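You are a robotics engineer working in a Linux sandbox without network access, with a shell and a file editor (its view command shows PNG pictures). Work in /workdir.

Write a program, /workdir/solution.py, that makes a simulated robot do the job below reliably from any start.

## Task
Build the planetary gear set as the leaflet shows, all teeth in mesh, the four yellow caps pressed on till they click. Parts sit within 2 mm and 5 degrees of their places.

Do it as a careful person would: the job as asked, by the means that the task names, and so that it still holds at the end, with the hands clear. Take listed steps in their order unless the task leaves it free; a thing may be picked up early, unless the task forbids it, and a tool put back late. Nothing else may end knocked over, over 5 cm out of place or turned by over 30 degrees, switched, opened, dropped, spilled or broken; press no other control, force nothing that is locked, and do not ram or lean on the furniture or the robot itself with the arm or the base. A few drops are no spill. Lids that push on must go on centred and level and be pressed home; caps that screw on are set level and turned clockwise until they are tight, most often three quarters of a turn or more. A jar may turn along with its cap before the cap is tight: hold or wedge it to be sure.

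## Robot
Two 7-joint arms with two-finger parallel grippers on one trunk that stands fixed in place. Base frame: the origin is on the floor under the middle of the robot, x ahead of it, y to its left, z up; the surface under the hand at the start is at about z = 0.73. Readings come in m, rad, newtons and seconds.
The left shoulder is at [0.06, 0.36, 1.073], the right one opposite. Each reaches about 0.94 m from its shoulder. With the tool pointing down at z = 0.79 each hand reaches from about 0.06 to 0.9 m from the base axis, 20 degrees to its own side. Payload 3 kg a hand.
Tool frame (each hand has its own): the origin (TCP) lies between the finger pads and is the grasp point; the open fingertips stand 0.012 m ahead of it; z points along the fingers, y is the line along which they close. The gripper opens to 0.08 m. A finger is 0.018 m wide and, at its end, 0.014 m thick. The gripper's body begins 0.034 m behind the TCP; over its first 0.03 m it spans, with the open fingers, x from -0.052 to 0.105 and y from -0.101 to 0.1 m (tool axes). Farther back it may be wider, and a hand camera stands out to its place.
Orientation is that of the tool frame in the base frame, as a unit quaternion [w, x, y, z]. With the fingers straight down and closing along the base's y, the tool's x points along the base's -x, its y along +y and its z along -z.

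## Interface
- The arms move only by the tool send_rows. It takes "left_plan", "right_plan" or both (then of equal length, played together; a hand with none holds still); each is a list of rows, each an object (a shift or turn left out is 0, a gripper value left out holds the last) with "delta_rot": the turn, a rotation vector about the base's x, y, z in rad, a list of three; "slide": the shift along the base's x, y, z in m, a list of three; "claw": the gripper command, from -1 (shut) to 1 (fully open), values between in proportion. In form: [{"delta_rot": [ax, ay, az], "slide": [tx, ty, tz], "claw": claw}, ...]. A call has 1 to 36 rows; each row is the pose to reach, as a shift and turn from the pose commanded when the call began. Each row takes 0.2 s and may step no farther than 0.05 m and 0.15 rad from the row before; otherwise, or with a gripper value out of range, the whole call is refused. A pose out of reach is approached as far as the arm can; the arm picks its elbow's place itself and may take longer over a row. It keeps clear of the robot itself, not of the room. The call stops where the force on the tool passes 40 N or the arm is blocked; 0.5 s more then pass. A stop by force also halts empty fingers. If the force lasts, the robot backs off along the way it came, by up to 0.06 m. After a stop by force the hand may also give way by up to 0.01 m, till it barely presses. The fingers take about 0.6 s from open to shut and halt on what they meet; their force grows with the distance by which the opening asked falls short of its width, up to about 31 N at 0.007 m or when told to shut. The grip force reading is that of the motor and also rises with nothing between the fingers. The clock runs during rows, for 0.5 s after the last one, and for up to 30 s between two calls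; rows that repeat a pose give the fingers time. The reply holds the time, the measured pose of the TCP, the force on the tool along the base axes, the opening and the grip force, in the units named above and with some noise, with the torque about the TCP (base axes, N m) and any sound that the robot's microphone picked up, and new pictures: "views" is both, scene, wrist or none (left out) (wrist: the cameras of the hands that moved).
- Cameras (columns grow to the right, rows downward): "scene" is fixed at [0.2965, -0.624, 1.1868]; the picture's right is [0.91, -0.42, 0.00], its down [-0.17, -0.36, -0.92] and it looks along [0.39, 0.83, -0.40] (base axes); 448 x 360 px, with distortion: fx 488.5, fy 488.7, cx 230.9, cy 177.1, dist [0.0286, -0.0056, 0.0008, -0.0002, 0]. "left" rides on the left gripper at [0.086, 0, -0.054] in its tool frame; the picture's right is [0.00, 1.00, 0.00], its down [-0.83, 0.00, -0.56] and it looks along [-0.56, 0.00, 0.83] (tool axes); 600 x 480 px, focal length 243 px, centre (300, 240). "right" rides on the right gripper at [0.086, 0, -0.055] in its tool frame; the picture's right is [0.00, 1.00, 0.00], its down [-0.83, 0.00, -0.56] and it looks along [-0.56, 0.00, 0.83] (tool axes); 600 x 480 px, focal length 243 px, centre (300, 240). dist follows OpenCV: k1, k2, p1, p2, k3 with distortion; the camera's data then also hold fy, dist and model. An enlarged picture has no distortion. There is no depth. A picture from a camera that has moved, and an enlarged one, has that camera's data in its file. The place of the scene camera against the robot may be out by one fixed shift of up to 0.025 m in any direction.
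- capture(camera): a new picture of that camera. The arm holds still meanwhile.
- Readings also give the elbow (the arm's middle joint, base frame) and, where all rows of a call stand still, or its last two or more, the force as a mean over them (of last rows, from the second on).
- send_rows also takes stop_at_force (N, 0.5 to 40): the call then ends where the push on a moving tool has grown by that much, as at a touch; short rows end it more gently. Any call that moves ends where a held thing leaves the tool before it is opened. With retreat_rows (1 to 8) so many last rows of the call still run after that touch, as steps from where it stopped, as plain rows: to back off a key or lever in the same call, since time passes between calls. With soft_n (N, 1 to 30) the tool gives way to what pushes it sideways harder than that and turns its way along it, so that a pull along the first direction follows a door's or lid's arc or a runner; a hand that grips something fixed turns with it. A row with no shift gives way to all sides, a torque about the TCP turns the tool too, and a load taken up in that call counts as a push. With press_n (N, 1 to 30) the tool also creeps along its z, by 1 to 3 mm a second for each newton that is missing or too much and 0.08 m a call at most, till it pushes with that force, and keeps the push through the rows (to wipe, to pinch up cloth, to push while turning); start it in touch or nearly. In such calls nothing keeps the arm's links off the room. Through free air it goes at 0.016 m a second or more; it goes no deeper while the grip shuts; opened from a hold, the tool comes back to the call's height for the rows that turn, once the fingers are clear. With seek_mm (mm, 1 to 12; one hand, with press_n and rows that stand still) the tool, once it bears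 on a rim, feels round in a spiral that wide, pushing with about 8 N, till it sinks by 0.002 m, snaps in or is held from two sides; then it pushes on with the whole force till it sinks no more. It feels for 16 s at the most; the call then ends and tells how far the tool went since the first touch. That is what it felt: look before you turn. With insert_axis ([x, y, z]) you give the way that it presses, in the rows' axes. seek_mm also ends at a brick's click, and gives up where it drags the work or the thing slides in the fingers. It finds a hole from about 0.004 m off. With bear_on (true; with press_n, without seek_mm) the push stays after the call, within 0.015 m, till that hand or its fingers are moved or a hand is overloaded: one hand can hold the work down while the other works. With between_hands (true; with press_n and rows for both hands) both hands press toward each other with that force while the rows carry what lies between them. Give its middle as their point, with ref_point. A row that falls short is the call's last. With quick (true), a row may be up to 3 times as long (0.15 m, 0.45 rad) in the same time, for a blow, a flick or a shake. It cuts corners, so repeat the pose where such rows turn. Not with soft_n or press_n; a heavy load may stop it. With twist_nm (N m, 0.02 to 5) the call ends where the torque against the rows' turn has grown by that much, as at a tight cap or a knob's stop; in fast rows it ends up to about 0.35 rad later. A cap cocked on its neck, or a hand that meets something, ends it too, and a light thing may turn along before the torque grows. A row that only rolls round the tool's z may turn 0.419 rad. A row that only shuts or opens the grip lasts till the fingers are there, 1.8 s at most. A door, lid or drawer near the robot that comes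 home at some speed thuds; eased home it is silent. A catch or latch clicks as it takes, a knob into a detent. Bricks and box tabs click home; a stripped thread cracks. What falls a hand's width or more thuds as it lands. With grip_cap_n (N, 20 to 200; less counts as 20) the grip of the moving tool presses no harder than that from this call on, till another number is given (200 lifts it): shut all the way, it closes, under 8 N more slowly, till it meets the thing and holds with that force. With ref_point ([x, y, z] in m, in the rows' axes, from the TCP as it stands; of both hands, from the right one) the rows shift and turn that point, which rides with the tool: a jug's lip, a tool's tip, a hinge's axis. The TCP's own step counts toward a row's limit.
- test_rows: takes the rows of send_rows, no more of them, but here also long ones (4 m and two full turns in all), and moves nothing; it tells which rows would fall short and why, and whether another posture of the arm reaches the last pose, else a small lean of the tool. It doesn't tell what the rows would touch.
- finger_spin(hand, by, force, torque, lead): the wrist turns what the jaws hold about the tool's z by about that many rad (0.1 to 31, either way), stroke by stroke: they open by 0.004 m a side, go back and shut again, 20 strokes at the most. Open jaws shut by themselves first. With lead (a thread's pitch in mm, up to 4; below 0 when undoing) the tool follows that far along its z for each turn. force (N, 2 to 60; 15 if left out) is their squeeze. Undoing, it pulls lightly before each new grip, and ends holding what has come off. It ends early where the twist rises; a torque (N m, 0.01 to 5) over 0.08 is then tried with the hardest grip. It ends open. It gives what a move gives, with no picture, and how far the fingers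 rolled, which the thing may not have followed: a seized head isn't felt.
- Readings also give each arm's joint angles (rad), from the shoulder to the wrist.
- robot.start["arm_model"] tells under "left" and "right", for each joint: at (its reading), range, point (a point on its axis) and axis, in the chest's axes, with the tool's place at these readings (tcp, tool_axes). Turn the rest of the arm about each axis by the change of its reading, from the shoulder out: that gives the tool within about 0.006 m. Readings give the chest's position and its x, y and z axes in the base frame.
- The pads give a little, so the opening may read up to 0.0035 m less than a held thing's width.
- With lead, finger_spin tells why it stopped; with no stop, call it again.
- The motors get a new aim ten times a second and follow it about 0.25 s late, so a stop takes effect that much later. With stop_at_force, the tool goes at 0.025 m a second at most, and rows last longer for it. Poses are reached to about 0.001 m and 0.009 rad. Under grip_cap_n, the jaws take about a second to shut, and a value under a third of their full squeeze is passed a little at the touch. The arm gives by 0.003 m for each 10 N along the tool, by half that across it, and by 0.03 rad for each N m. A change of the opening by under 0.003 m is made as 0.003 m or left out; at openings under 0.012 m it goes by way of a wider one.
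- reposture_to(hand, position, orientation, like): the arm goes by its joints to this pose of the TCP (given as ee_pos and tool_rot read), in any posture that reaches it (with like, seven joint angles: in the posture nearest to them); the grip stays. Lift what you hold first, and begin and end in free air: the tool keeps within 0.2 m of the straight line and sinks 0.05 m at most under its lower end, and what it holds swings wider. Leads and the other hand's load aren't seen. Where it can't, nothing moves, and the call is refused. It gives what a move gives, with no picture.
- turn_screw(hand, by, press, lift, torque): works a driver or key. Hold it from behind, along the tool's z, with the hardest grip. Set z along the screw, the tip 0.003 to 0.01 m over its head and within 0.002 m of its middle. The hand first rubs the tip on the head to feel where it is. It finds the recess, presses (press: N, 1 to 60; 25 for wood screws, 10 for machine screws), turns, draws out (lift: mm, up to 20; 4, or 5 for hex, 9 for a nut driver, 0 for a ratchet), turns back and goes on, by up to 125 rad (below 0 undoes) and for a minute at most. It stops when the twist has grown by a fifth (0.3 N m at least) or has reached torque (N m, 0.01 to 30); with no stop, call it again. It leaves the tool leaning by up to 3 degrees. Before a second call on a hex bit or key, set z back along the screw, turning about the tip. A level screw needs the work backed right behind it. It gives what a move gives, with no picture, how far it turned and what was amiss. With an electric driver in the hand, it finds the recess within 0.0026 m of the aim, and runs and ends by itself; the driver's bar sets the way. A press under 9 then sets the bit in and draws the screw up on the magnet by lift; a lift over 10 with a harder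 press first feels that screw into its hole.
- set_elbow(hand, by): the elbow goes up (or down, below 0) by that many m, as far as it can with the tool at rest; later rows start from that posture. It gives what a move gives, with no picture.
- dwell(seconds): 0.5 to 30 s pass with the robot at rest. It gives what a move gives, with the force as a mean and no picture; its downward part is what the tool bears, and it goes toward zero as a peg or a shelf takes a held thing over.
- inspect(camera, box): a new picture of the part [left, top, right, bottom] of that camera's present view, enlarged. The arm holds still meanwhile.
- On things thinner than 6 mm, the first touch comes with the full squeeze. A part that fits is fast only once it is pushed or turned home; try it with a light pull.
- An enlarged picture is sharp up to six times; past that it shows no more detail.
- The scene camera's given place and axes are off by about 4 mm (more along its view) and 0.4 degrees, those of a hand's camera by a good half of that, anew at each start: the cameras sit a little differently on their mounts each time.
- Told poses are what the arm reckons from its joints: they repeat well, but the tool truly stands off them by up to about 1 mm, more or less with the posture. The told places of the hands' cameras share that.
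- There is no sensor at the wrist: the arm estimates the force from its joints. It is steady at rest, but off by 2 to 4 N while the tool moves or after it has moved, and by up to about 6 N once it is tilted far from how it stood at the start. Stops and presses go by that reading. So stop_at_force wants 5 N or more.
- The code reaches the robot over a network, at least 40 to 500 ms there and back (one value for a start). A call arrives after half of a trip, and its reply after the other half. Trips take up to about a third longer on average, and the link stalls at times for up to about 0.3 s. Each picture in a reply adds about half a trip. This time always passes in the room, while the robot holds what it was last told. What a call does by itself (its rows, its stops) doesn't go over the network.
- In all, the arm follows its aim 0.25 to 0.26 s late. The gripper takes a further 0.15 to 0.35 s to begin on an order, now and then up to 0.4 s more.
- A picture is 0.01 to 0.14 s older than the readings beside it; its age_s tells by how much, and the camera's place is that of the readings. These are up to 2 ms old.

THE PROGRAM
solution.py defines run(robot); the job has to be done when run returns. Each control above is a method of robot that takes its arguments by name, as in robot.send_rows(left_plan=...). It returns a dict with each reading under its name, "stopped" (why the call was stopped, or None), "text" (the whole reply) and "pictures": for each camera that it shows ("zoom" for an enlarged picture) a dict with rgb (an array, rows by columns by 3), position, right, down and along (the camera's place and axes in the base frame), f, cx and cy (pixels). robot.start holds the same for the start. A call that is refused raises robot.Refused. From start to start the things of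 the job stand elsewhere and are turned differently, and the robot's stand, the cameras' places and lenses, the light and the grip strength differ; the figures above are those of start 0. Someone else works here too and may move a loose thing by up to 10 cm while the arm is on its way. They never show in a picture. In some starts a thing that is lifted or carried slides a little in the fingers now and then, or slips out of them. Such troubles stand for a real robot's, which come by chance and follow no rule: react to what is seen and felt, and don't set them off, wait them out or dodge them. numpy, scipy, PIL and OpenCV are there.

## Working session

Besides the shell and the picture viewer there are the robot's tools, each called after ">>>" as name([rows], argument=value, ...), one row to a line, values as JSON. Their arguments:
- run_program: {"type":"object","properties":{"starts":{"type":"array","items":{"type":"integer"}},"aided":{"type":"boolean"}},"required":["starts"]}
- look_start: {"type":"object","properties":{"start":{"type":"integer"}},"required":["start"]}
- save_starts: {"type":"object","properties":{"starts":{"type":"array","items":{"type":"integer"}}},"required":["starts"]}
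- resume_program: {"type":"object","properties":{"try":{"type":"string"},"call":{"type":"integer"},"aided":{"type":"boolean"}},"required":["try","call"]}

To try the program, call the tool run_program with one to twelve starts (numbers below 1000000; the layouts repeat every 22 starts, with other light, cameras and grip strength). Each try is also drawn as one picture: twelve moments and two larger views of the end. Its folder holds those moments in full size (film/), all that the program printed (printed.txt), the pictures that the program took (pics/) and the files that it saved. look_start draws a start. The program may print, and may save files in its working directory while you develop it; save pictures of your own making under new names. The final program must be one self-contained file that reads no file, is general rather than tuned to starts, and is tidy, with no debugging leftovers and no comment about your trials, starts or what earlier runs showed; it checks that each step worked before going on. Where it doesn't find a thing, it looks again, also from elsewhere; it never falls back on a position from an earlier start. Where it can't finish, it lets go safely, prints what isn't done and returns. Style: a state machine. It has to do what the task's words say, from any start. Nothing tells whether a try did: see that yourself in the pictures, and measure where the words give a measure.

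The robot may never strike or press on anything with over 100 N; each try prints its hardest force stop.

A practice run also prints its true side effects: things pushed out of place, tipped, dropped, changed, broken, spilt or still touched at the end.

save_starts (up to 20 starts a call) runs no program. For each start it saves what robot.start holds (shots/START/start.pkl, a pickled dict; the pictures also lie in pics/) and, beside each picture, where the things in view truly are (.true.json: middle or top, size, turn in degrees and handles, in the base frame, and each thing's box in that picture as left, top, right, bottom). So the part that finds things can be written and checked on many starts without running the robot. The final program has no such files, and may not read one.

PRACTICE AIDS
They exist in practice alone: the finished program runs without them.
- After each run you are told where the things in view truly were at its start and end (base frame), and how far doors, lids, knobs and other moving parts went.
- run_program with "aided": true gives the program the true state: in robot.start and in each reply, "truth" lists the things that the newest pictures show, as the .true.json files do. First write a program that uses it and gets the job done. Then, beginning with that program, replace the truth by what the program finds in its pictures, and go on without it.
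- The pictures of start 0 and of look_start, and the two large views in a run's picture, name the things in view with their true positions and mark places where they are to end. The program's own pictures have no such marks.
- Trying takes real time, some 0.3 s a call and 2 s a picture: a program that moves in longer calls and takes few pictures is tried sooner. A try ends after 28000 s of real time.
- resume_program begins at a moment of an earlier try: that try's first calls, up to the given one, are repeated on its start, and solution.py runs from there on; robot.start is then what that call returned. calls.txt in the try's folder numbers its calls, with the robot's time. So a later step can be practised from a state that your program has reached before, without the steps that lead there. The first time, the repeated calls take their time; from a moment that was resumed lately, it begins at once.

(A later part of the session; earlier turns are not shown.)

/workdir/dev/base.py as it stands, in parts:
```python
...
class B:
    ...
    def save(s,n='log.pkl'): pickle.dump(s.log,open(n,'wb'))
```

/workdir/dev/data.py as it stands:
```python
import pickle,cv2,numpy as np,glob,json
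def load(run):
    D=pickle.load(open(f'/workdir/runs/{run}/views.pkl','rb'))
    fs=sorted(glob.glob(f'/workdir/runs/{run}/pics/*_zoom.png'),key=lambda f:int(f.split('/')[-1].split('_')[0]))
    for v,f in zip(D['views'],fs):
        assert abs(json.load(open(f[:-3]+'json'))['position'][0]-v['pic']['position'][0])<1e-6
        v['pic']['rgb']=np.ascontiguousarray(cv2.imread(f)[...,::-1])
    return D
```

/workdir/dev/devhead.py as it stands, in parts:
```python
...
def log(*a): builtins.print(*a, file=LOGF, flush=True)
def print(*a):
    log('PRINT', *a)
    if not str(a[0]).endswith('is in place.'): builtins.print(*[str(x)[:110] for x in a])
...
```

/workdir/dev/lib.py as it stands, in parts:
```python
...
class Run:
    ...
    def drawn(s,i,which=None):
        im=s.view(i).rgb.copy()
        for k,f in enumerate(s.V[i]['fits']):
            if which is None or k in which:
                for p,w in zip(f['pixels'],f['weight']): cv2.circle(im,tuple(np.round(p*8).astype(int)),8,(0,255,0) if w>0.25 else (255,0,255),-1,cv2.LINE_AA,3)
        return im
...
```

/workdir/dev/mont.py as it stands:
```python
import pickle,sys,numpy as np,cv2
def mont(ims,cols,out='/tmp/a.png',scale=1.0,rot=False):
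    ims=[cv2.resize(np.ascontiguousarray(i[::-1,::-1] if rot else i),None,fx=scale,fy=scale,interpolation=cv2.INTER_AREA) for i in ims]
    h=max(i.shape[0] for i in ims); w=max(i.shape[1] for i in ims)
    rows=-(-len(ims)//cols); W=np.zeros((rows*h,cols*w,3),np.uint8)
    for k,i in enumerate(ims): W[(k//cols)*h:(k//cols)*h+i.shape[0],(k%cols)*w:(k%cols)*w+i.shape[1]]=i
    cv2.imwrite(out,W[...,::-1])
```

```bash
cd /workdir; awk '/== choose .* call 405/{f=1} f{print} /== finish/{exit}' runs/015_start25/log.txt | grep -v "^ #" | cut -c1-170 | head -130
```

```text
== choose cap 0 call 405 t 655.6 rt 947
   plan left cost 1.3 direct True tilt 0 pitch 0 held [ 3.   0.  15.2] lean -0 roll -0 twist -0 gap 22.0
== take cap 1 call 408 t 668.2 rt 958
   v117 cap q 0.61 n 97 at [618.6  14.1 745.5] tilt 0.8 pregrasp shift [ 0.18 -0.3  -0.4 ]
   v118 cap q 0.60 n 68 at [618.5  13.9 765.4] tilt 0.4 held moved [ 0.22 -0.79  0.13] 1.0
== carry cap 1 call 415 t 675.8 rt 967
   elbow raised, now 10
== line_up cap 1 call 418 t 681.5 rt 975
   v119 cap q 0.45 n 113 at [582.4 142.4 822.4] tilt 155.2 held moved [14.87 -8.48 13.3 ] 155.3
   v119 carrier q 0.44 n 670 at [576.9 127.3 770.2] tilt 0.0 carrier moved [-2.73  0.73  0.1 ] -1.52
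== carry cap 1 call 419 t 681.5 rt 977
== set_down cap 1 call 419 t 681.5 rt 977
   v120 cap q 0.25 n 80 at [397.7  15.2 764.5] tilt 21.4 held moved [-0.81 -8.16 16.67] 125.9
   park tilt 106 rise 0.0 above 14.8
== locate cap 1 call 425 t 695.8 rt 996
   examine [405.59  19.8  738.69] cap [(0.69, 180, np.float64(1.0))]
   v121 cap q 0.69 n 166 at [422.   30.4 737.1] tilt 179.9 examine hover 0.6 support 0.95
   examine [405.59  19.8  738.69] cap [(0.72, 180, np.float64(0.2)), (0.72, 180, np.float64(0.2))]
   v122 cap q 0.72 n 165 at [421.9  30.2 736.7] tilt 179.9 examine hover 0.2 support 1.01
== choose cap 1 call 431 t 705.0 rt 1006
   plan left cost 8.6 direct False tilt 180 pitch 145 held [-0.27  0.    4.83] lean 35 roll -0 twist -70 gap 22.0
== take cap 1 call 433 t 711.1 rt 1012
   v123 cap q 0.68 n 146 at [421.9  30.4 736.9] tilt 179.7 pregrasp shift [-0.03  0.16  0.17]
   v124 cap q 0.53 n 71 at [420.5  30.6 756.5] tilt 179.5 held moved [ 0.21 -0.2  -0.14] 0.5
== set_down cap 1 call 440 t 718.4 rt 1021
   elbow raised, now 40
   v125 cap q 0.51 n 78 at [403.9  20.8 754.5] tilt 110.7 held moved [-0.32 -0.69  0.09] 0.2
   park tilt 111 rise 0.2 above 15.9
== locate cap 1 call 447 t 731.3 rt 1038
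   examine [404.11  20.55 738.98] cap [(0.66, 91, np.float64(0.2))]
   v126 cap q 0.66 n 98 at [408.7  17.  737.7] tilt 90.7 examine hover 0.2 support 0.92
   examine [404.11  20.55 738.98] cap [(0.74, 90, np.float64(-0.6)), (0.74, 90, np.float64(-0.6))]
   v127 cap q 0.74 n 98 at [407.9  17.  737.2] tilt 90.5 examine hover -0.3 support 1.02
== choose cap 1 call 453 t 735.9 rt 1046
   plan left cost 4.5 direct False tilt 90 pitch 75 held [-5.51  0.   10.98] lean 15 roll -0 twist -30 gap 22.0
== take cap 1 call 455 t 739.3 rt 1049
   v128 cap q 0.74 n 99 at [408.2  17.1 737.4] tilt 90.3 pregrasp shift [0.26 0.11 0.25]
   v129 cap q 0.62 n 90 at [407.2  16.9 758.1] tilt 89.9 held moved [ 0.49 -0.04 -0.41] 0.7
== set_down cap 1 call 462 t 747.0 rt 1058
   v130 cap q 0.59 n 90 at [405.7  19.9 754.5] tilt 24.6 held moved [0.   0.   0.07] 0.1
   park tilt 25 rise 0.8 above 15.4
== locate cap 1 call 468 t 757.3 rt 1072
   elbow raised, now -60
   examine [406.02  20.12 740.34] cap [(0.72, 0, np.float64(-0.2))]
   v131 cap q 0.72 n 82 at [400.7  15.9 736.3] tilt 0.1 examine hover -0.2 support 1.00
== choose cap 1 call 472 t 762.7 rt 1078
   plan left cost 1.3 direct True tilt 0 pitch 0 held [ 3.   0.  15.2] lean -0 roll 0 twist 0 gap 22.0
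== take cap 1 call 474 t 767.4 rt 1083
   v132 cap q 0.70 n 97 at [400.7  15.5 736.4] tilt 0.7 pregrasp shift [ 0.04 -0.42  0.06]
   v133 cap q 0.54 n 81 at [401.   15.7 756.4] tilt 0.8 held moved [ 0.67 -0.12  0.  ] 0.1
== carry cap 1 call 481 t 774.9 rt 1092
== line_up cap 1 call 483 t 778.7 rt 1097
   v134 cap q 0.45 n 79 at [584.6 156.1 821.9] tilt 0.7 held moved [ 0.14 -0.21 -0.09] 0.7
   v134 carrier q 0.51 n 557 at [576.9 127.4 770.1] tilt 0.0 carrier moved [-0.05  0.02 -0.06] -0.21
   off [-0.65 -0.17 18.24] askew 0.7 phase 77
   v135 cap q 0.43 n 81 at [585.5 156.3 803.5] tilt 0.9 held moved [-0.08  0.27  0.02] 0.8
   v135 carrier q 0.52 n 483 at [577.  127.5 769.9] tilt 0.0 carrier moved [ 0.1   0.17 -0.25] 0.33
   off [ 0.42 -0.05  0.15] askew 0.9 phase 75
== insert cap 1 call 486 t 781.1 rt 1103
   above seat 1.8 [ 0.77 -0.44  1.75]
== check cap 1 call 490 t 790.4 rt 1131
   v136 carrier q 0.52 n 837 at [576.9 127.3 770.2] tilt 0.0 carrier moved [-0.06 -0.2   0.35] -0.23
   v136 cap q 0.62 n 49 at [585.6 157.2 793.8] tilt 1.3 seat off [0.5  1.03 1.62] height 0.27
PRINT The cap is in place.
== choose cap 1 call 491 t 790.4 rt 1133
   plan left cost 1.2 direct True tilt 0 pitch 0 held [-3.   0.  15.2] lean -0 roll -0 twist -0 gap 22.0
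== take cap 3 call 493 t 796.9 rt 1140
   v137 cap q 0.55 n 99 at [591.6 -54.1 745.2] tilt 0.7 pregrasp shift [ 0.19 -0.55 -0.31]
   v138 cap q 0.55 n 83 at [591.4 -54.4 765.1] tilt 0.6 held moved [ 0.23 -0.02 -0.06] 0.5
== carry cap 3 call 500 t 804.8 rt 1151
== line_up cap 3 call 502 t 808.4 rt 1157
   v139 cap q 0.40 n 104 at [570.7 104.8 821.8] tilt 43.7 held moved [-8.09  7.15  1.7 ] 43.3
   v139 carrier q 0.52 n 688 at [577.2 127.4 770. ] tilt 0.0 carrier moved [ 0.34  0.03 -0.23] -0.05
== carry cap 3 call 503 t 808.4 rt 1159
== set_down cap 3 call 503 t 808.4 rt 1159
   v140 cap q 0.34 n 83 at [416.4  26.  755.1] tilt 23.7 held moved [ -5.29 -14.85   5.88] 37.2
   park tilt 13 rise 0.0 above 15.3
== locate cap 3 call 509 t 821.1 rt 1178
   elbow raised, now -87
   examine [406.02  20.12 737.4 ] cap [(0.68, 0, np.float64(0.2))]
   v141 cap q 0.68 n 86 at [417.2  27.3 736.7] tilt 0.1 examine hover 0.2 support 0.95
   examine [406.02  20.12 737.4 ] cap [(0.65, 0, np.float64(-0.3)), (0.65, 0, np.float64(-0.3))]
   v142 cap q 0.65 n 106 at [416.9  27.3 736.2] tilt 0.1 examine hover -0.3 support 0.91
== choose cap 3 call 516 t 832.1 rt 1192
   plan left cost 1.2 direct True tilt 0 pitch 0 held [-3.   0.  15.2] lean 0 roll -0 twist -0 gap 22.0
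== take cap 3 call 518 t 838.9 rt 1200
   v143 cap q 0.69 n 97 at [416.7  27.1 736.4] tilt 0.7 pregrasp shift [-0.13 -0.15  0.23]
   v144 cap q 0.56 n 81 at [416.   26.6 756.6] tilt 0.6 held moved [-0.04 -0.69  0.14] 0.3
== carry cap 3 call 525 t 845.9 rt 1208
== line_up cap 3 call 527 t 849.3 rt 1213
   v145 cap q 0.47 n 59 at [581.5 102.3 820. ] tilt 41.9 held moved [-1.98 14.34  1.  ] 41.7
   v145 carrier q 0.55 n 682 at [577.3 127.4 770.1] tilt 0.0 carrier moved [0.03 0.07 0.15] -0.01
== carry cap 3 call 528 t 849.3 rt 1215
== set_down cap 3 call 528 t 849.3 rt 1215
   v146 cap q 0.00 n 0 at [432.4  36.6 754. ] tilt 11.2 held moved [  1.38 -30.54   7.24] 10.4
   park tilt 17 rise 0.0 above 15.7
== locate cap 3 call 534 t 861.7 rt 1230
   elbow raised, now -94
   examine [406.09  19.46 738.  ] cap [(0.7, 0, np.float64(0.4))]
   v147 cap q 0.70 n 106 at [419.8  15.9 737. ] tilt 0.2 examine hover 0.4 support 0.98
== choose cap 3 call 538 t 866.4 rt 1235
   plan left cost 1.3 direct True tilt 0 pitch 0 held [-3.   0.  15.2] lean -0 roll 0 twist -30 gap 22.0
== take cap 3 call 540 t 872.4 rt 1242
   v148 cap q 0.71 n 100 at [419.4  15.7 736.3] tilt 0.4 pregrasp shift [-0.33 -0.24 -0.67]
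   v149 cap q 0.55 n 86 at [419.2  14.8 756.3] tilt 0.2 held moved [ 0.59 -0.26  0.11] 0.5
== carry cap 3 call 547 t 879.6 rt 1249
== line_up cap 3 call 549 t 882.4 rt 1252
   v150 cap q 0.45 n 83 at [568.5  99.4 820.9] tilt 0.6 held moved [ 0.07 -0.33 -0.15] 0.6
   v150 carrier q 0.53 n 703 at [577.2 127.3 770.3] tilt 0.0 carrier moved [-0.05 -0.16  0.14] -0.03
   off [-0.36  0.88 17.17] askew 0.7 phase 101
   v151 cap q 0.43 n 82 at [569.4  97.8 804.4] tilt 0.3 held moved [0.05 0.18 0.07] 0.3
   v151 carrier q 0.49 n 708 at [577.3 127.3 770.1] tilt 0.0 carrier moved [ 0.13  0.06 -0.12] -0.02
   off [ 0.44 -0.71  0.73] askew 0.3 phase 101
   v152 cap q 0.47 n 82 at [568.9  99.2 803.6] tilt 0.4 held moved [0.01 0.01 0.  ] 0.1
   v152 carrier q 0.49 n 700 at [577.2 127.3 770.3] tilt 0.0 carrier moved [-0.16 -0.05  0.17] -0.01
   off [ 0.13  0.72 -0.2 ] askew 0.4 phase 101
   v153 cap q 0.45 n 82 at [568.5  98.4 803.5] tilt 0.3 held moved [-0.01  0.09  0.05] 0.1
   v153 carrier q 0.48 n 700 at [577.3 127.3 770.2] tilt 0.0 carrier moved [ 0.15  0.06 -0.12] -0.01
   off [-0.46 -0.1  -0.16] askew 0.3 phase 104
== insert cap 3 call 556 t 888.9 rt 1266
   above seat 2.2 [ 0.52 -0.52  2.17]
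== check cap 3 call 560 t 899.7 rt 1291
   v154 carrier q 0.52 n 721 at [577.3 127.4 770.3] tilt 0.0 carrier moved [-0.03  0.07  0.11] 0.04
   v154 cap q 0.66 n 51 at [569.2  99.1 793.2] tilt 0.5 seat off [0.34 0.49 0.91] height 0.28
PRINT The cap is in place.
== choose cap 3 call 561 t 899.7 rt 1292
   elbow raised, now 42
   plan right cost 2.2 direct True tilt 0 pitch 0 held [ 3.   0.  15.2] lean -0 roll 0 twist -100 gap 22.0
== take cap 2 call 565 t 911.1 rt 1301
   v155 cap q 0.80 n 88 at [ 595.2 -266.4  736.2] tilt 0.2 pregrasp shift [ 0.48  0.57 -0.48]
```

```bash
cd /workdir; cat src/30_view.py src/35_fit.py; cat > dev/heldstat.py <<'E'
import re,glob,sys,numpy as np
for d in sorted(sum([glob.glob(f'/workdir/runs/{n}_start*') for n in sys.argv[1:]],[])):
    st=''
    for l in open(d+'/log.txt'):
        if l.startswith('=='): st=l.split()[1]
        m=re.match(r'\s+v(\d+) (.*) q (\S+) n (\d+) at .* held moved \[(.*)\] (\S+)',l)
        if m:
            v=np.array(m[5].split(),float)
            if np.linalg.norm(v)>2.2 or float(m[6])>6 or float(m[3])<0.4: print(d.split('/')[-1],st,'v'+m[1],m[2],m[3],m[4],v,m[6])
E
python3 dev/heldstat.py 013 014 015
```

```text
# ---------------------------------------------------------------- pictures

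class View:
    """A picture with the true place of its camera, and the strength of the edges in it."""

    def __init__(self, rgb, f, centre, told, correction, table_chroma=None):
        self.rgb, self.f, self.centre = rgb, f, np.array(centre, float)
        self.told, self.camera = told, told @ correction
        self.table_chroma, self.labels, self.gradients = table_chroma, None, {}
        self.tool = self.gap = None   # the hand that carried the camera

    def project(self, points):
        local = self.camera.local(points)
        return self.f * local[..., :2] / np.maximum(local[..., 2:], 1e-4) + self.centre

    def rays(self, pixels):
        flat = (np.asarray(pixels, float) - self.centre) / self.f
        return unit(np.concatenate([flat, np.ones_like(flat[..., :1])], axis=-1)) @ self.camera.R.T

    def on_level(self, pixels, z):
        rays = self.rays(pixels)
        return self.camera.p + rays * ((z - self.camera.p[2]) / np.minimum(rays[..., 2:], -1e-3))

    def inside(self, pixels, border=2):
        height, width = self.rgb.shape[:2]
        return ((pixels > border) & (pixels < [width - 1 - border, height - 1 - border])).all(axis=-1)

    def scale(self, point):
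        """Pixels to the metre at a point."""
        return self.f / self.camera.local(point)[2]

    def gradient(self, blur):
        """Colour gradients along x and y, in units of the picture's grain."""
        if blur not in self.gradients:
            image = cv2.GaussianBlur(np.sqrt(self.rgb.astype(np.float32) + 20), (0, 0), blur)
            gx, gy = cv2.Sobel(image, -1, 1, 0), cv2.Sobel(image, -1, 0, 1)
            grain = max(float(np.median(np.sqrt((gx ** 2 + gy ** 2).sum(axis=2))[::3, ::3])), 0.12)
            self.gradients[blur] = gx / grain, gy / grain
        return self.gradients[blur]

    def nearest_edges(self, pixels, normals, reach):
        """For each pixel the offset along its normal to the most likely edge, and that edge's worth (0 to 1)."""
        blur = 1.0 if reach < 4 else 1.5
        span = int(np.ceil(2 * reach)) + 2
        offsets = np.arange(-span, span + 1, dtype=np.float32)
        along = normals[:, ::-1] * [1, -1]
        gx = gy = 0
        for side in (-2.0, 0.0, 2.0):
            grid = ((pixels + side * along)[:, None] + offsets[:, None] * normals[:, None]).astype(np.float32)
            x, y = (cv2.remap(g, grid, None, cv2.INTER_LINEAR) / 3 for g in self.gradient(blur))
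            gx, gy = gx + x, gy + y
        nx, ny = normals[:, :1, None], normals[:, 1:, None]
        across = np.linalg.norm(gx * nx + gy * ny, axis=2)
        strength = np.maximum(across - 1.5 * np.linalg.norm(gx * ny - gy * nx, axis=2) - 0.5, 0)
        left, middle, right = across[:, :-2], across[:, 1:-1], across[:, 2:]
        peak = (middle >= left) & (middle > right)
        worth = peak * strength[:, 1:-1] / (strength[:, 1:-1] + 2.5)
        place = offsets[1:-1] + peak * 0.5 * (right - left) / np.maximum(2 * middle - left - right, 1e-6)
        best = np.argmax(worth * np.exp(-0.5 * (place / reach) ** 2), axis=1)
        rows = np.arange(len(best))
        return place[rows, best], worth[rows, best]


class Matches:
    """The visible edge points of a placed shape, matched to the edges of one view."""

    def __init__(self, view, shape, pose, reach, hidden=None, fine=True, every=1):
        local, tangents = shape.seen_edges(pose.local(view.camera.p), fine, every)
        points = pose(local)
        pixels = view.project(points)
        keep = view.inside(pixels)
        if hidden is not None:
            keep &= ~hidden(points, view)
        self.points, self.pixels = points[keep], pixels[keep]
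        along = unit(view.project(self.points + tangents[keep] @ pose.R.T * 1e-4) - self.pixels)
        self.normals = along[:, ::-1] * [1, -1]
        self.offset = self.worth = np.zeros(0)
        if keep.any():
            self.offset, self.worth = view.nearest_edges(self.pixels, self.normals, reach)
        self.weight = self.worth * np.exp(-0.5 * (self.offset / reach) ** 2)
        seen = view.camera.local(self.points)
        depth = seen[:, 2:]
        slope = np.hstack([self.normals, -np.sum(self.normals * seen[:, :2], axis=1, keepdims=True) / depth])
        self.slope = (slope * view.f / depth) @ view.camera.R.T   # pixels along the normal for a shift of the point

    def jacobian(self, pivot):
        return np.hstack([self.slope, np.cross(self.points - pivot, self.slope)])


# ---------------------------------------------------------------- fitting shapes to pictures

def solve_step(jacobian, matches, stiffness):
    weight = np.concatenate([m.weight for m in matches])
    offset = np.concatenate([m.offset for m in matches])
    return np.linalg.solve(jacobian.T @ (jacobian * weight[:, None]) + np.diag(np.square(stiffness)),
                           jacobian.T @ (weight * offset))


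def refine(views, kind, pose, reach=1.0 * MM, hidden=None, level=False, fine=True, every=1, final=1.5):
    """Draws a pose that is about `reach` off onto the edges of the views. Returns it and its matches."""
    pixels = max(reach * views[0].scale(kind.middle(pose)), final)
    steps = np.geomspace(pixels, final, 2 + int(2.5 * np.log(pixels / final)))
    for pixels in (*steps, final):
        matches = [Matches(v, kind.shape, pose, pixels, hidden, fine, every) for v in views]
        pivot = kind.middle(pose)
        stiffness = pixels * np.array([150, 150, 150, 1e6 if level else 6, 1e6 if level else 6, 6])
        step = solve_step(np.vstack([m.jacobian(pivot) for m in matches]), matches, stiffness)
        pose = pose.turned(step[3:], pivot).shifted(step[:3])
    return pose, matches


def quality(matches):
    """The mean support that the pictures give the visible edges: about 0.6 for a good fit."""
    weight = np.concatenate([m.weight for m in matches])
    return float(weight.sum() / max(len(weight), 30))


def evidence(matches):
    """Support beyond chance, summed over the edges, so that a pose that explains more wins."""
    return float(sum((m.weight - 0.25).sum() for m in matches))


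def best_phase(views, kind, pose, hidden=None):
    """The pose turned about its axis so that teeth or arms lie on the pictured ones."""
    tries = [pose.turned(pose.axis * kind.period * k / 6, pose.p) for k in range(6)]
    reach = max(1.5, kind.period / 14 * kind.radius * views[0].scale(kind.middle(pose)))
    return max(tries, key=lambda t: evidence([Matches(v, kind.shape, t, reach, hidden) for v in views]))


def refine_around(view, kind, pose, hidden, level=False):
    """Like refine for a pose that may be some mm off: it starts from places all round, farther if need be."""
    final = max(2, 0.5 * MM * view.scale(kind.middle(pose)))
    best = []
    for spread in (2.5 * MM, 4.5 * MM, 1.2 * MM):
        shifts = [view.camera.R @ heading(k * np.pi / 3 + len(best) / 2) * spread for k in range(6)]
        fits = [refine([view], kind, pose.shifted(shift), 1.5 * MM, hidden, level, every=3, final=final)
                for shift in [0] + shifts]
        best.append(refine([view], kind, max(fits, key=lambda fit: evidence(fit[1]))[0], 0.7 * MM, hidden, level))
        if quality(best[-1][1]) > 0.8 * kind.clarity:
            break
    return max(best, key=lambda fit: evidence(fit[1]))


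class EdgeSearch:
    """Slides shapes over one view, redrawn as a camera aimed straight at the sought place would see it."""

    BINS = 8

    def __init__(self, view, near, size, slack, taken):
        self.near = np.array(near, float)
        ahead = self.near - view.camera.p
        self.pixel = max(0.3 * MM, size / 70)
        self.margin = int(slack / self.pixel)
        half = int(1.25 * size / self.pixel) + self.margin
        R = turn(turn_between(view.camera.axis, unit(ahead))) @ view.camera.R
        self.face = View(None, np.linalg.norm(ahead) / self.pixel, (half, half), Pose(view.camera.p, R), Pose())
        grid = np.dstack(np.meshgrid(np.arange(2 * half + 1), np.arange(2 * half + 1)))
        source = view.project(view.camera.p + self.face.rays(grid))
        smooth = cv2.GaussianBlur(view.rgb, (0, 0), max(0.4 * self.pixel * view.scale(self.near), 0.3))
        self.face.rgb = cv2.remap(smooth, source.astype(np.float32), None, cv2.INTER_LINEAR,
                                  borderMode=cv2.BORDER_REPLICATE)
        gx, gy = self.face.gradient(0.6)
        maps = []
        for angle in np.arange(self.BINS) * np.pi / self.BINS:
            c, s = np.float32(np.cos(angle)), np.float32(np.sin(angle))
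            strength = np.maximum(np.linalg.norm(gx * c + gy * s, axis=2) - np.linalg.norm(gx * s - gy * c, axis=2), 0)
            worth = strength / (strength + 5) * view.inside(source)
            maps.append(cv2.GaussianBlur(worth, (0, 0), 1.0) - 0.6 * cv2.GaussianBlur(worth, (0, 0), 5.0) - 0.03)
        self.windows = np.lib.stride_tricks.sliding_window_view(
            np.array(maps, np.float32), (2 * self.margin + 1,) * 2, axis=(1, 2))
        self.free = np.ones(self.windows.shape[-2:], np.uint8)
        for point in taken:
            centre = self.face.project(point) - half + self.margin
            cv2.circle(self.free, np.clip(centre, -999, 999).astype(int).tolist(), int(0.4 * size / self.pixel), 0, -1)

    def slide(self, kind, R, fine):
        """The best score of the part in this attitude, and its pose there."""
        pose = kind.with_middle(self.near, R)
        local, tangents = kind.shape.seen_edges(pose.local(self.face.camera.p), fine, 2)
        pixels = self.face.project(pose(local))
        along = self.face.project(pose(local + 1e-4 * tangents)) - pixels
        bins = np.round(np.arctan2(along[:, 0], -along[:, 1]) / np.pi * self.BINS).astype(int) % self.BINS
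        x, y = np.clip(np.round(pixels).astype(int) - self.margin, 0, self.windows.shape[1] - 1).T
        scores = self.free * self.windows[bins, y, x].sum(axis=0) / np.sqrt(len(bins) + 1)
        row, column = np.unravel_index(np.argmax(scores), scores.shape)
        pixel = self.face.centre + [column - self.margin, row - self.margin]
        return scores[row, column], kind.with_middle(self.face.on_level(pixel, self.near[2]), R)


def attitudes(kind, spacing):
    """Attitudes that cover the directions in which the part's axis may point."""
    for tilt in np.linspace(0, kind.max_tilt, 1 + round(kind.max_tilt / spacing)):
        count = max(1, round(2 * np.pi * np.sin(tilt) / spacing))
        for angle in np.arange(count) * 2 * np.pi / count:
            yield turn(heading(angle) * tilt)


def distinct(found, count):
    """The best few of some scored poses that differ from each other."""
    poses = []
    for _, pose in sorted(found, key=lambda f: -f[0]):
        if all(pose.axis @ other.axis < np.cos(rad(4)) or np.linalg.norm(pose.p - other.p) > 3 * MM
               for other in poses):
            poses.append(pose)
        if len(poses) == count:
            break
    return poses


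def search_part(view, kind, near, slack, hidden, taken=(), possible=lambda pose: True):
    """The pose of a part whose middle is within `slack` of a point, however it lies, and its matches.

    The search passes over the points that are taken, and prefers the poses that are possible."""
    search = EdgeSearch(view, near, kind.size, slack, taken)
    spins = [turn(UP * kind.period * k / kind.phases) for k in range(kind.phases)]
    fine = kind.phases > 1

    def worth(fit):
        return possible(fit[0]), evidence(fit[1])

    def best_fits(poses):
        fits = [refine([view], kind, pose, 3.5 * search.pixel, hidden, fine=fine, every=2, final=2.0) for pose in poses]
        poses = [pose for pose, _ in sorted(fits, key=worth)[-3:]]
        if kind.period:
            poses = [best_phase([view], kind, pose, hidden) for pose in poses]
        return [refine([view], kind, pose, 2 * search.pixel, hidden) for pose in poses]

    found = [search.slide(kind, R @ spin, fine) for R in attitudes(kind, rad(11)) for spin in spins]
    upright = distinct(found[:len(spins)], 1)
    nudges = [turn(heading(k * np.pi / 3) * rad(5)) for k in range(6)]
    found += [search.slide(kind, nudge @ pose.R, fine) for pose in distinct(found, 6) for nudge in nudges]
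    fits = best_fits(upright + distinct(found, 8))
    if kind.max_tilt > np.pi / 2:
        fits += best_fits([kind.end_for_end(max(fits, key=worth)[0])])
    return max(fits, key=worth)


def fit_carrier_and_mount(views, pose, correction):
    """The carrier's place on the table and the error of the camera's told place, from several views."""
    for pixels in (16, 16, 12, 12, 8, 8, 5, 5, 3, 2, 1.5, 1.2, 1.2):
        matches, rows = [], []
        for view in views:
            view.camera = view.told @ correction
            m = Matches(view, CARRIER.shape, pose, pixels, every=2 if pixels > 2 else 1)
            of_camera = -m.jacobian(view.camera.p).reshape(-1, 2, 3) @ view.camera.R
            rows.append(np.hstack([m.jacobian(pose.p)[:, [0, 1, 5]], of_camera.reshape(-1, 6)]))
            matches.append(m)
        step = solve_step(np.vstack(rows), matches, pixels * np.array([100, 100, 10, 200, 200, 200, 250, 250, 250]))
        pose = pose.turned(UP * step[2], pose.p).shifted([step[0], step[1], 0])
        correction = correction @ Pose(step[3:6], turn(step[6:]))
    return pose, correction, min(quality([m]) for m in matches)


013_start1 line_up v64 bush 0.65 150 [-0.14  0.2  -2.47] 0.4
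013_start1 line_up v91 planet gear 0.66 204 [-0.43  0.04 -3.33] 0.4
013_start1 line_up v102 carrier plate 0.56 301 [-0.25  0.06 -2.8 ] 0.3
013_start1 insert v104 carrier plate 0.39 299 [-0.07 -0.07  0.01] 0.1
013_start1 take v131 cap 0.69 70 [ 2.18 -1.68  0.47] 1.0
013_start1 take v141 cap 0.56 78 [ 1.98 -2.05  0.29] 1.6
013_start10 take v52 bush 0.50 152 [ 1.79 -0.58 -1.56] 3.0
013_start10 line_up v90 planet gear 0.58 208 [ 0.24  0.22 -2.68] 0.2
013_start12 insert v111 carrier plate 0.39 295 [-0.01  0.08  0.08] 0.2
013_start19 take v71 bush 0.46 151 [-2.83  0.6   0.23] 3.6
013_start19 take v92 planet gear 0.63 210 [ 2.5  -0.47  0.5 ] 0.3
013_start19 line_up v131 cap 0.39 88 [ 0.18 -0.65 -0.26] 0.5
013_start19 take v134 cap 0.62 71 [ 1.23 -2.4   0.32] 1.1
013_start2 take v72 bush 0.52 155 [ 1.27  1.17 -1.73] 3.0
013_start8 take v71 bush 0.61 224 [-1.2   0.22  2.43] 0.3
014_start22 line_up v54 bush 0.65 183 [ 0.34 -0.18 -2.76] 0.5
014_start26 line_up v89 planet gear 0.64 213 [ 0.08  0.15 -4.28] 1.0
014_start26 take v141 cap 0.53 82 [-1.37 -1.3   1.32] 7.2
014_start26 take v155 pilot bearing 0.61 118 [-4.05 -0.18  0.11] 1.6
014_start26 set_down v156 pilot bearing 0.56 120 [ 3.32  0.87 -0.45] 1.4
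014_start27 take v60 bush 0.56 147 [ 1.32  1.53 -1.75] 3.1
014_start27 take v145 cap 0.57 115 [-2.55 -1.13  0.38] 1.0
014_start28 take v103 planet gear 0.55 211 [ 0.09 -0.56 -1.69] 8.7
014_start28 set_down v104 planet gear 0.70 219 [-1.96  0.14  0.35] 8.6
014_start33 line_up v63 bush 0.42 183 [-0.18 -6.8  -4.03] 32.7
014_start33 set_down v64 bush 0.73 182 [-0.58  1.33 -5.8 ] 6.7
014_start33 take v93 planet gear 0.27 154 [ 8.42 17.34  0.73] 86.8
014_start33 take v107 planet gear 0.65 207 [0.56 2.15 0.43] 0.2
014_start33 insert v122 carrier plate 0.34 294 [ 0.09 -0.19  0.01] 0.4
014_start35 take v61 bush 0.48 150 [ 1.61 -1.77 -2.39] 3.2
014_start35 take v66 bush 0.48 149 [ 1.6  -1.36 -1.94] 3.1
014_start35 insert v108 carrier plate 0.38 295 [-0.01  0.18  0.1 ] 0.5
014_start35 take v126 cap 0.37 116 [1.19 0.16 0.31] 0.1
014_start36 insert v106 carrier plate 0.39 299 [ 0.06 -0.09  0.07] 0.3
014_start38 take v49 bush 0.65 137 [ 0.24 -2.58  0.19] 0.5
014_start38 take v54 bush 0.67 137 [ 0.09 -2.45  0.05] 0.7
014_start38 take v59 bush 0.66 132 [ 1.64 -2.23  0.34] 0.5
014_start38 take v69 planet gear 0.63 206 [-1.42 -1.85  0.49] 0.1
014_start38 take v85 planet gear 0.67 203 [ 0.46 -2.36  0.23] 0.3
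014_start38 take v91 planet gear 0.66 187 [ 0.25 -2.99  0.27] 1.2
014_start38 take v112 cap 0.61 71 [ 0.09 -2.7   0.23] 0.1
014_start38 take v118 cap 0.70 71 [ 0.65 -2.66  0.56] 0.2
014_start38 take v128 cap 0.59 69 [-2.46  0.61  0.07] 0.5
014_start39 take v68 bush 0.52 148 [ 1.19  1.02 -1.71] 3.0
014_start39 take v74 bush 0.63 162 [-1.27  0.82  2.47] 0.7
014_start39 take v89 planet gear 0.33 132 [ -5.1  -16.51   2.47] 88.1
014_start39 take v145 cap 0.52 79 [-1.44 -1.85 -0.02] 0.8
014_start39 take v149 cap 0.73 80 [-1.16  1.45  1.97] 0.7
015_start20 take v84 planet gear 0.66 211 [-1.05 -2.02  0.5 ] 1.0
015_start23 insert v113 carrier plate 0.38 301 [-0.12 -0.07  0.08] 0.5
015_start23 take v134 cap 0.53 123 [-1.45 -1.93  0.56] 0.5
015_start23 take v152 cap 0.51 81 [0.15 2.56 0.59] 0.2
015_start23 take v156 cap 0.80 91 [0.92 1.48 1.5 ] 0.2
015_start24 insert v120 carrier plate 0.38 291 [ 0.08 -0.08  0.03] 0.2
015_start25 insert v109 carrier plate 0.37 297 [0.05 0.02 0.07] 0.2
015_start25 line_up v119 cap 0.45 113 [14.87 -8.48 13.3 ] 155.3
015_start25 set_down v120 cap 0.25 80 [-0.81 -8.16 16.67] 125.9
015_start25 line_up v139 cap 0.40 104 [-8.09  7.15  1.7 ] 43.3
015_start25 set_down v140 cap 0.34 83 [ -5.29 -14.85   5.88] 37.2
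015_start25 line_up v145 cap 0.47 59 [-1.98 14.34  1.  ] 41.7
015_start25 set_down v146 cap 0.00 0 [  1.38 -30.54   7.24] 10.4
015_start29 line_up v47 sun gear 0.57 287 [-1.31  0.49 -5.09] 2.7
015_start29 insert v114 carrier plate 0.37 302 [-0.03  0.06  0.17] 0.1
015_start29 take v127 cap 0.82 71 [0.35 1.54 2.09] 0.4
015_start29 take v138 cap 0.57 114 [0.29 3.34 0.43] 0.2
015_start29 take v144 cap 0.77 77 [-0.47  1.64  2.64] 0.0
015_start31 take v50 bush 0.48 141 [ 1.5  -1.66 -0.72] 2.2
015_start31 take v85 planet gear 0.56 210 [2.09 2.11 0.98] 0.4
015_start40 take v69 bush 0.67 220 [-1.18  0.17  2.23] 0.4
015_start43 take v131 cap 0.53 63 [ 1.72 -0.8  -2.09] 3.4
```

```bash
cd /workdir/dev; python3 - <<'E'
from lib import *
ims=[]
for r,i in (('015_start25',119),('015_start25',139),('015_start25',150),('014_start33',63),('014_start33',93),('014_start39',89)):
    ims.append(Run(r).drawn(i,[0]))
W=Image.new('RGB',(1800,960))
for i,im in enumerate(ims): W.paste(Image.fromarray(im).resize((600,480)),((i%3)*600,(i//3)*480))
W.save('/tmp/a.png')
E
grep -n -B12 -A8 "v93 planet" ../runs/014_start33/log.txt | cut -c1-180; grep -n -B9 -A6 "v89 planet" ../runs/014_start39/log.txt | cut -c1-180
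```

```text
405-   v91 planet gear q 0.66 n 86 at [649.6  83.8 773.4] tilt 0.3 seat off [-0.39 -0.08  0.63] height 0.05
406-PRINT The planet gear is in place.
407-== choose planet gear 1 call 327 t 452.2 rt 627
408- #329 r t458 p [ 681.6 -321.2  779.8] e [ 0.3 -0.5  0.2] 0.2 F [0.2, -1.9, -0.2] gap 36.6/0N el 29/-405 j -0.3,0.7,0.3   
409-   plan right cost 0.7 direct True tilt 22 pitch 0 held [ 0.  0. 15.] lean 21 roll 4 twist 75 gap 38.2
410-== take planet gear 0 call 329 t 458.0 rt 633
411- #330 r t459 p [ 681.6 -321.2  779.9] e [0.  0.  0.1] 0.0 F [0.2, -1.8, -0.3] gap 36.6/0N el 29/-405 j -0.3,0.7,0.3   
412-   v92 planet gear q 0.64 n 238 at [ 679.5 -316.6  742.3] tilt 22.2 pregrasp shift [0.11 0.81 0.06]
413- #332 r t460 p [ 681.5 -319.8  769.2] e [ 0.8 -0.  -0.5] 0.4 F [-0.3, -1.4, 1.0] gap 36.6/0N el 30/-406 j -0.3,0.7,0.3   
414- #333 r t462 p [ 679.7 -319.   749.4] e [ 0.2  0.5 -0.4] 0.1 F [0.8, -1.4, -0.2] gap 36.6/0N el 31/-407 j -0.2,0.8,0.3 stop_at_force  
415- #334 r t463 p [ 679.8 -319.1  749.1] e [ 0.1 -0.1 -0.3] 0.6 F [0.8, -1.5, -0.1] gap 29.9/23N el 32/-408 j -0.3,0.8,0.3   
416- #335 r t464 p [ 679.9 -318.9  769.9] e [0.1 0.2 0.8] 0.0 F [0.3, -1.1, 0.6] gap 29.9/0N el 30/-406 j -0.3,0.7,0.3   
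417:   v93 planet gear q 0.27 n 154 at [ 678.5 -297.4  765.1] tilt 84.8 held moved [ 8.42 17.34  0.73] 86.8
418-== set_down planet gear 0 call 336 t 464.5 rt 642
419- #338 r t466 p [ 675.6 -313.6  769.3] e [ 225.2 -353.6   10. ] 39.5 F [1.2, -1.0, 0.4] gap 0.0/16N el 30/-403 j -0.2,0.7,0.3  STOP row 1 (right hand): the held thing left the t
420-PRINT Trouble: stopped in row 1 (right hand): the held thing left the tool; the commanded pose is now the measured one
421-== recover planet gear 0 call 338 t 466.0 rt 644
422- #339 r t468 p [ 678.4 -314.1  809.6] e [-0.1  0.   0.4] 0.2 F [0.9, 0.1, 1.5] gap 0.0/16N el 28/-400 j -0.2,0.6,0.3   
423-== locate planet gear 0 call 339 t 467.6 rt 645
424- #341 r t470 p [ 718.3 -280.7  840. ] e [ 0.3 -0.2 -0.4] 0.4 F [1.8, -1.5, -0.2] gap 0.0/16N el -19/-310 j 0.2,0.6,-0.1   
425-   examine [ 675.32 -311.16  737.  ] planet gear [(0.66, 22, np.float64(0.9))]
382- #307 r t502 p [ 600.1 -163.8  783.8] e [-0.3 -0.3  0.2] 0.2 F [-1.7, -3.3, 0.4] gap 35.9/0N el -5/-274 j 0.4,0.6,-0.0   
383-   plan right cost 0.1 direct True tilt 0 pitch 0 held [ 0.   0.  13.5] lean 0 roll -0 twist -0 gap 38.2
384-== take planet gear 0 call 307 t 501.9 rt 638
385- #308 r t503 p [ 600.  -163.5  783.6] e [-0.1  0.3 -0.2] 0.1 F [-1.9, -2.8, 0.6] gap 38.9/0N el -5/-273 j 0.4,0.6,-0.0   
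386-   v88 planet gear q 0.62 n 233 at [ 600.5 -163.5  746.3] tilt 0.3 pregrasp shift [ 0.06  0.02 -0.79]
387- #310 r t505 p [ 600.2 -163.5  773. ] e [-0.3  0.   0.2] 0.2 F [-1.4, -2.6, 0.7] gap 38.9/0N el -6/-271 j 0.4,0.6,-0.0   
388- #311 r t508 p [ 600.9 -163.8  753. ] e [ 0.4 -0.3  0.2] 0.4 F [-0.1, -2.7, 1.8] gap 38.9/0N el -6/-267 j 0.4,0.6,-0.0 stop_at_force  
389- #312 r t509 p [ 600.7 -163.8  752.9] e [-0.2  0.  -0.1] 0.5 F [0.4, -2.4, 1.6] gap 29.8/37N el -6/-267 j 0.4,0.6,-0.0   
390- #313 r t510 p [ 600.6 -163.9  772.6] e [-0.1 -0.1 -0.3] 0.1 F [1.0, -0.4, 0.6] gap 30.8/1N el -6/-271 j 0.4,0.6,-0.0   
391:   v89 planet gear q 0.33 n 132 at [ 593.9 -172.8  761.7] tilt 88.0 held moved [ -5.1  -16.51   2.47] 88.1
392-== set_down planet gear 0 call 314 t 510.3 rt 649
393- #316 r t513 p [ 596.6 -158.   773.4] e [ 147.1 -202.    12.9] 26.0 F [1.9, -1.5, 1.9] gap 0.0/29N el -5/-270 j 0.4,0.6,-0.0  STOP row 1 (right hand): the held thing left the t
394-PRINT Trouble: stopped in row 1 (right hand): the held thing left the tool; the commanded pose is now the measured one
395-== recover planet gear 0 call 316 t 512.6 rt 651
396- #317 r t514 p [ 596.3 -158.1  813.6] e [-0.3 -0.1  0.2] 0.1 F [-2.3, -1.2, 2.1] gap 0.0/28N el -4/-278 j 0.4,0.5,-0.0   
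397-== locate planet gear 0 call 317 t 514.4 rt 653
```

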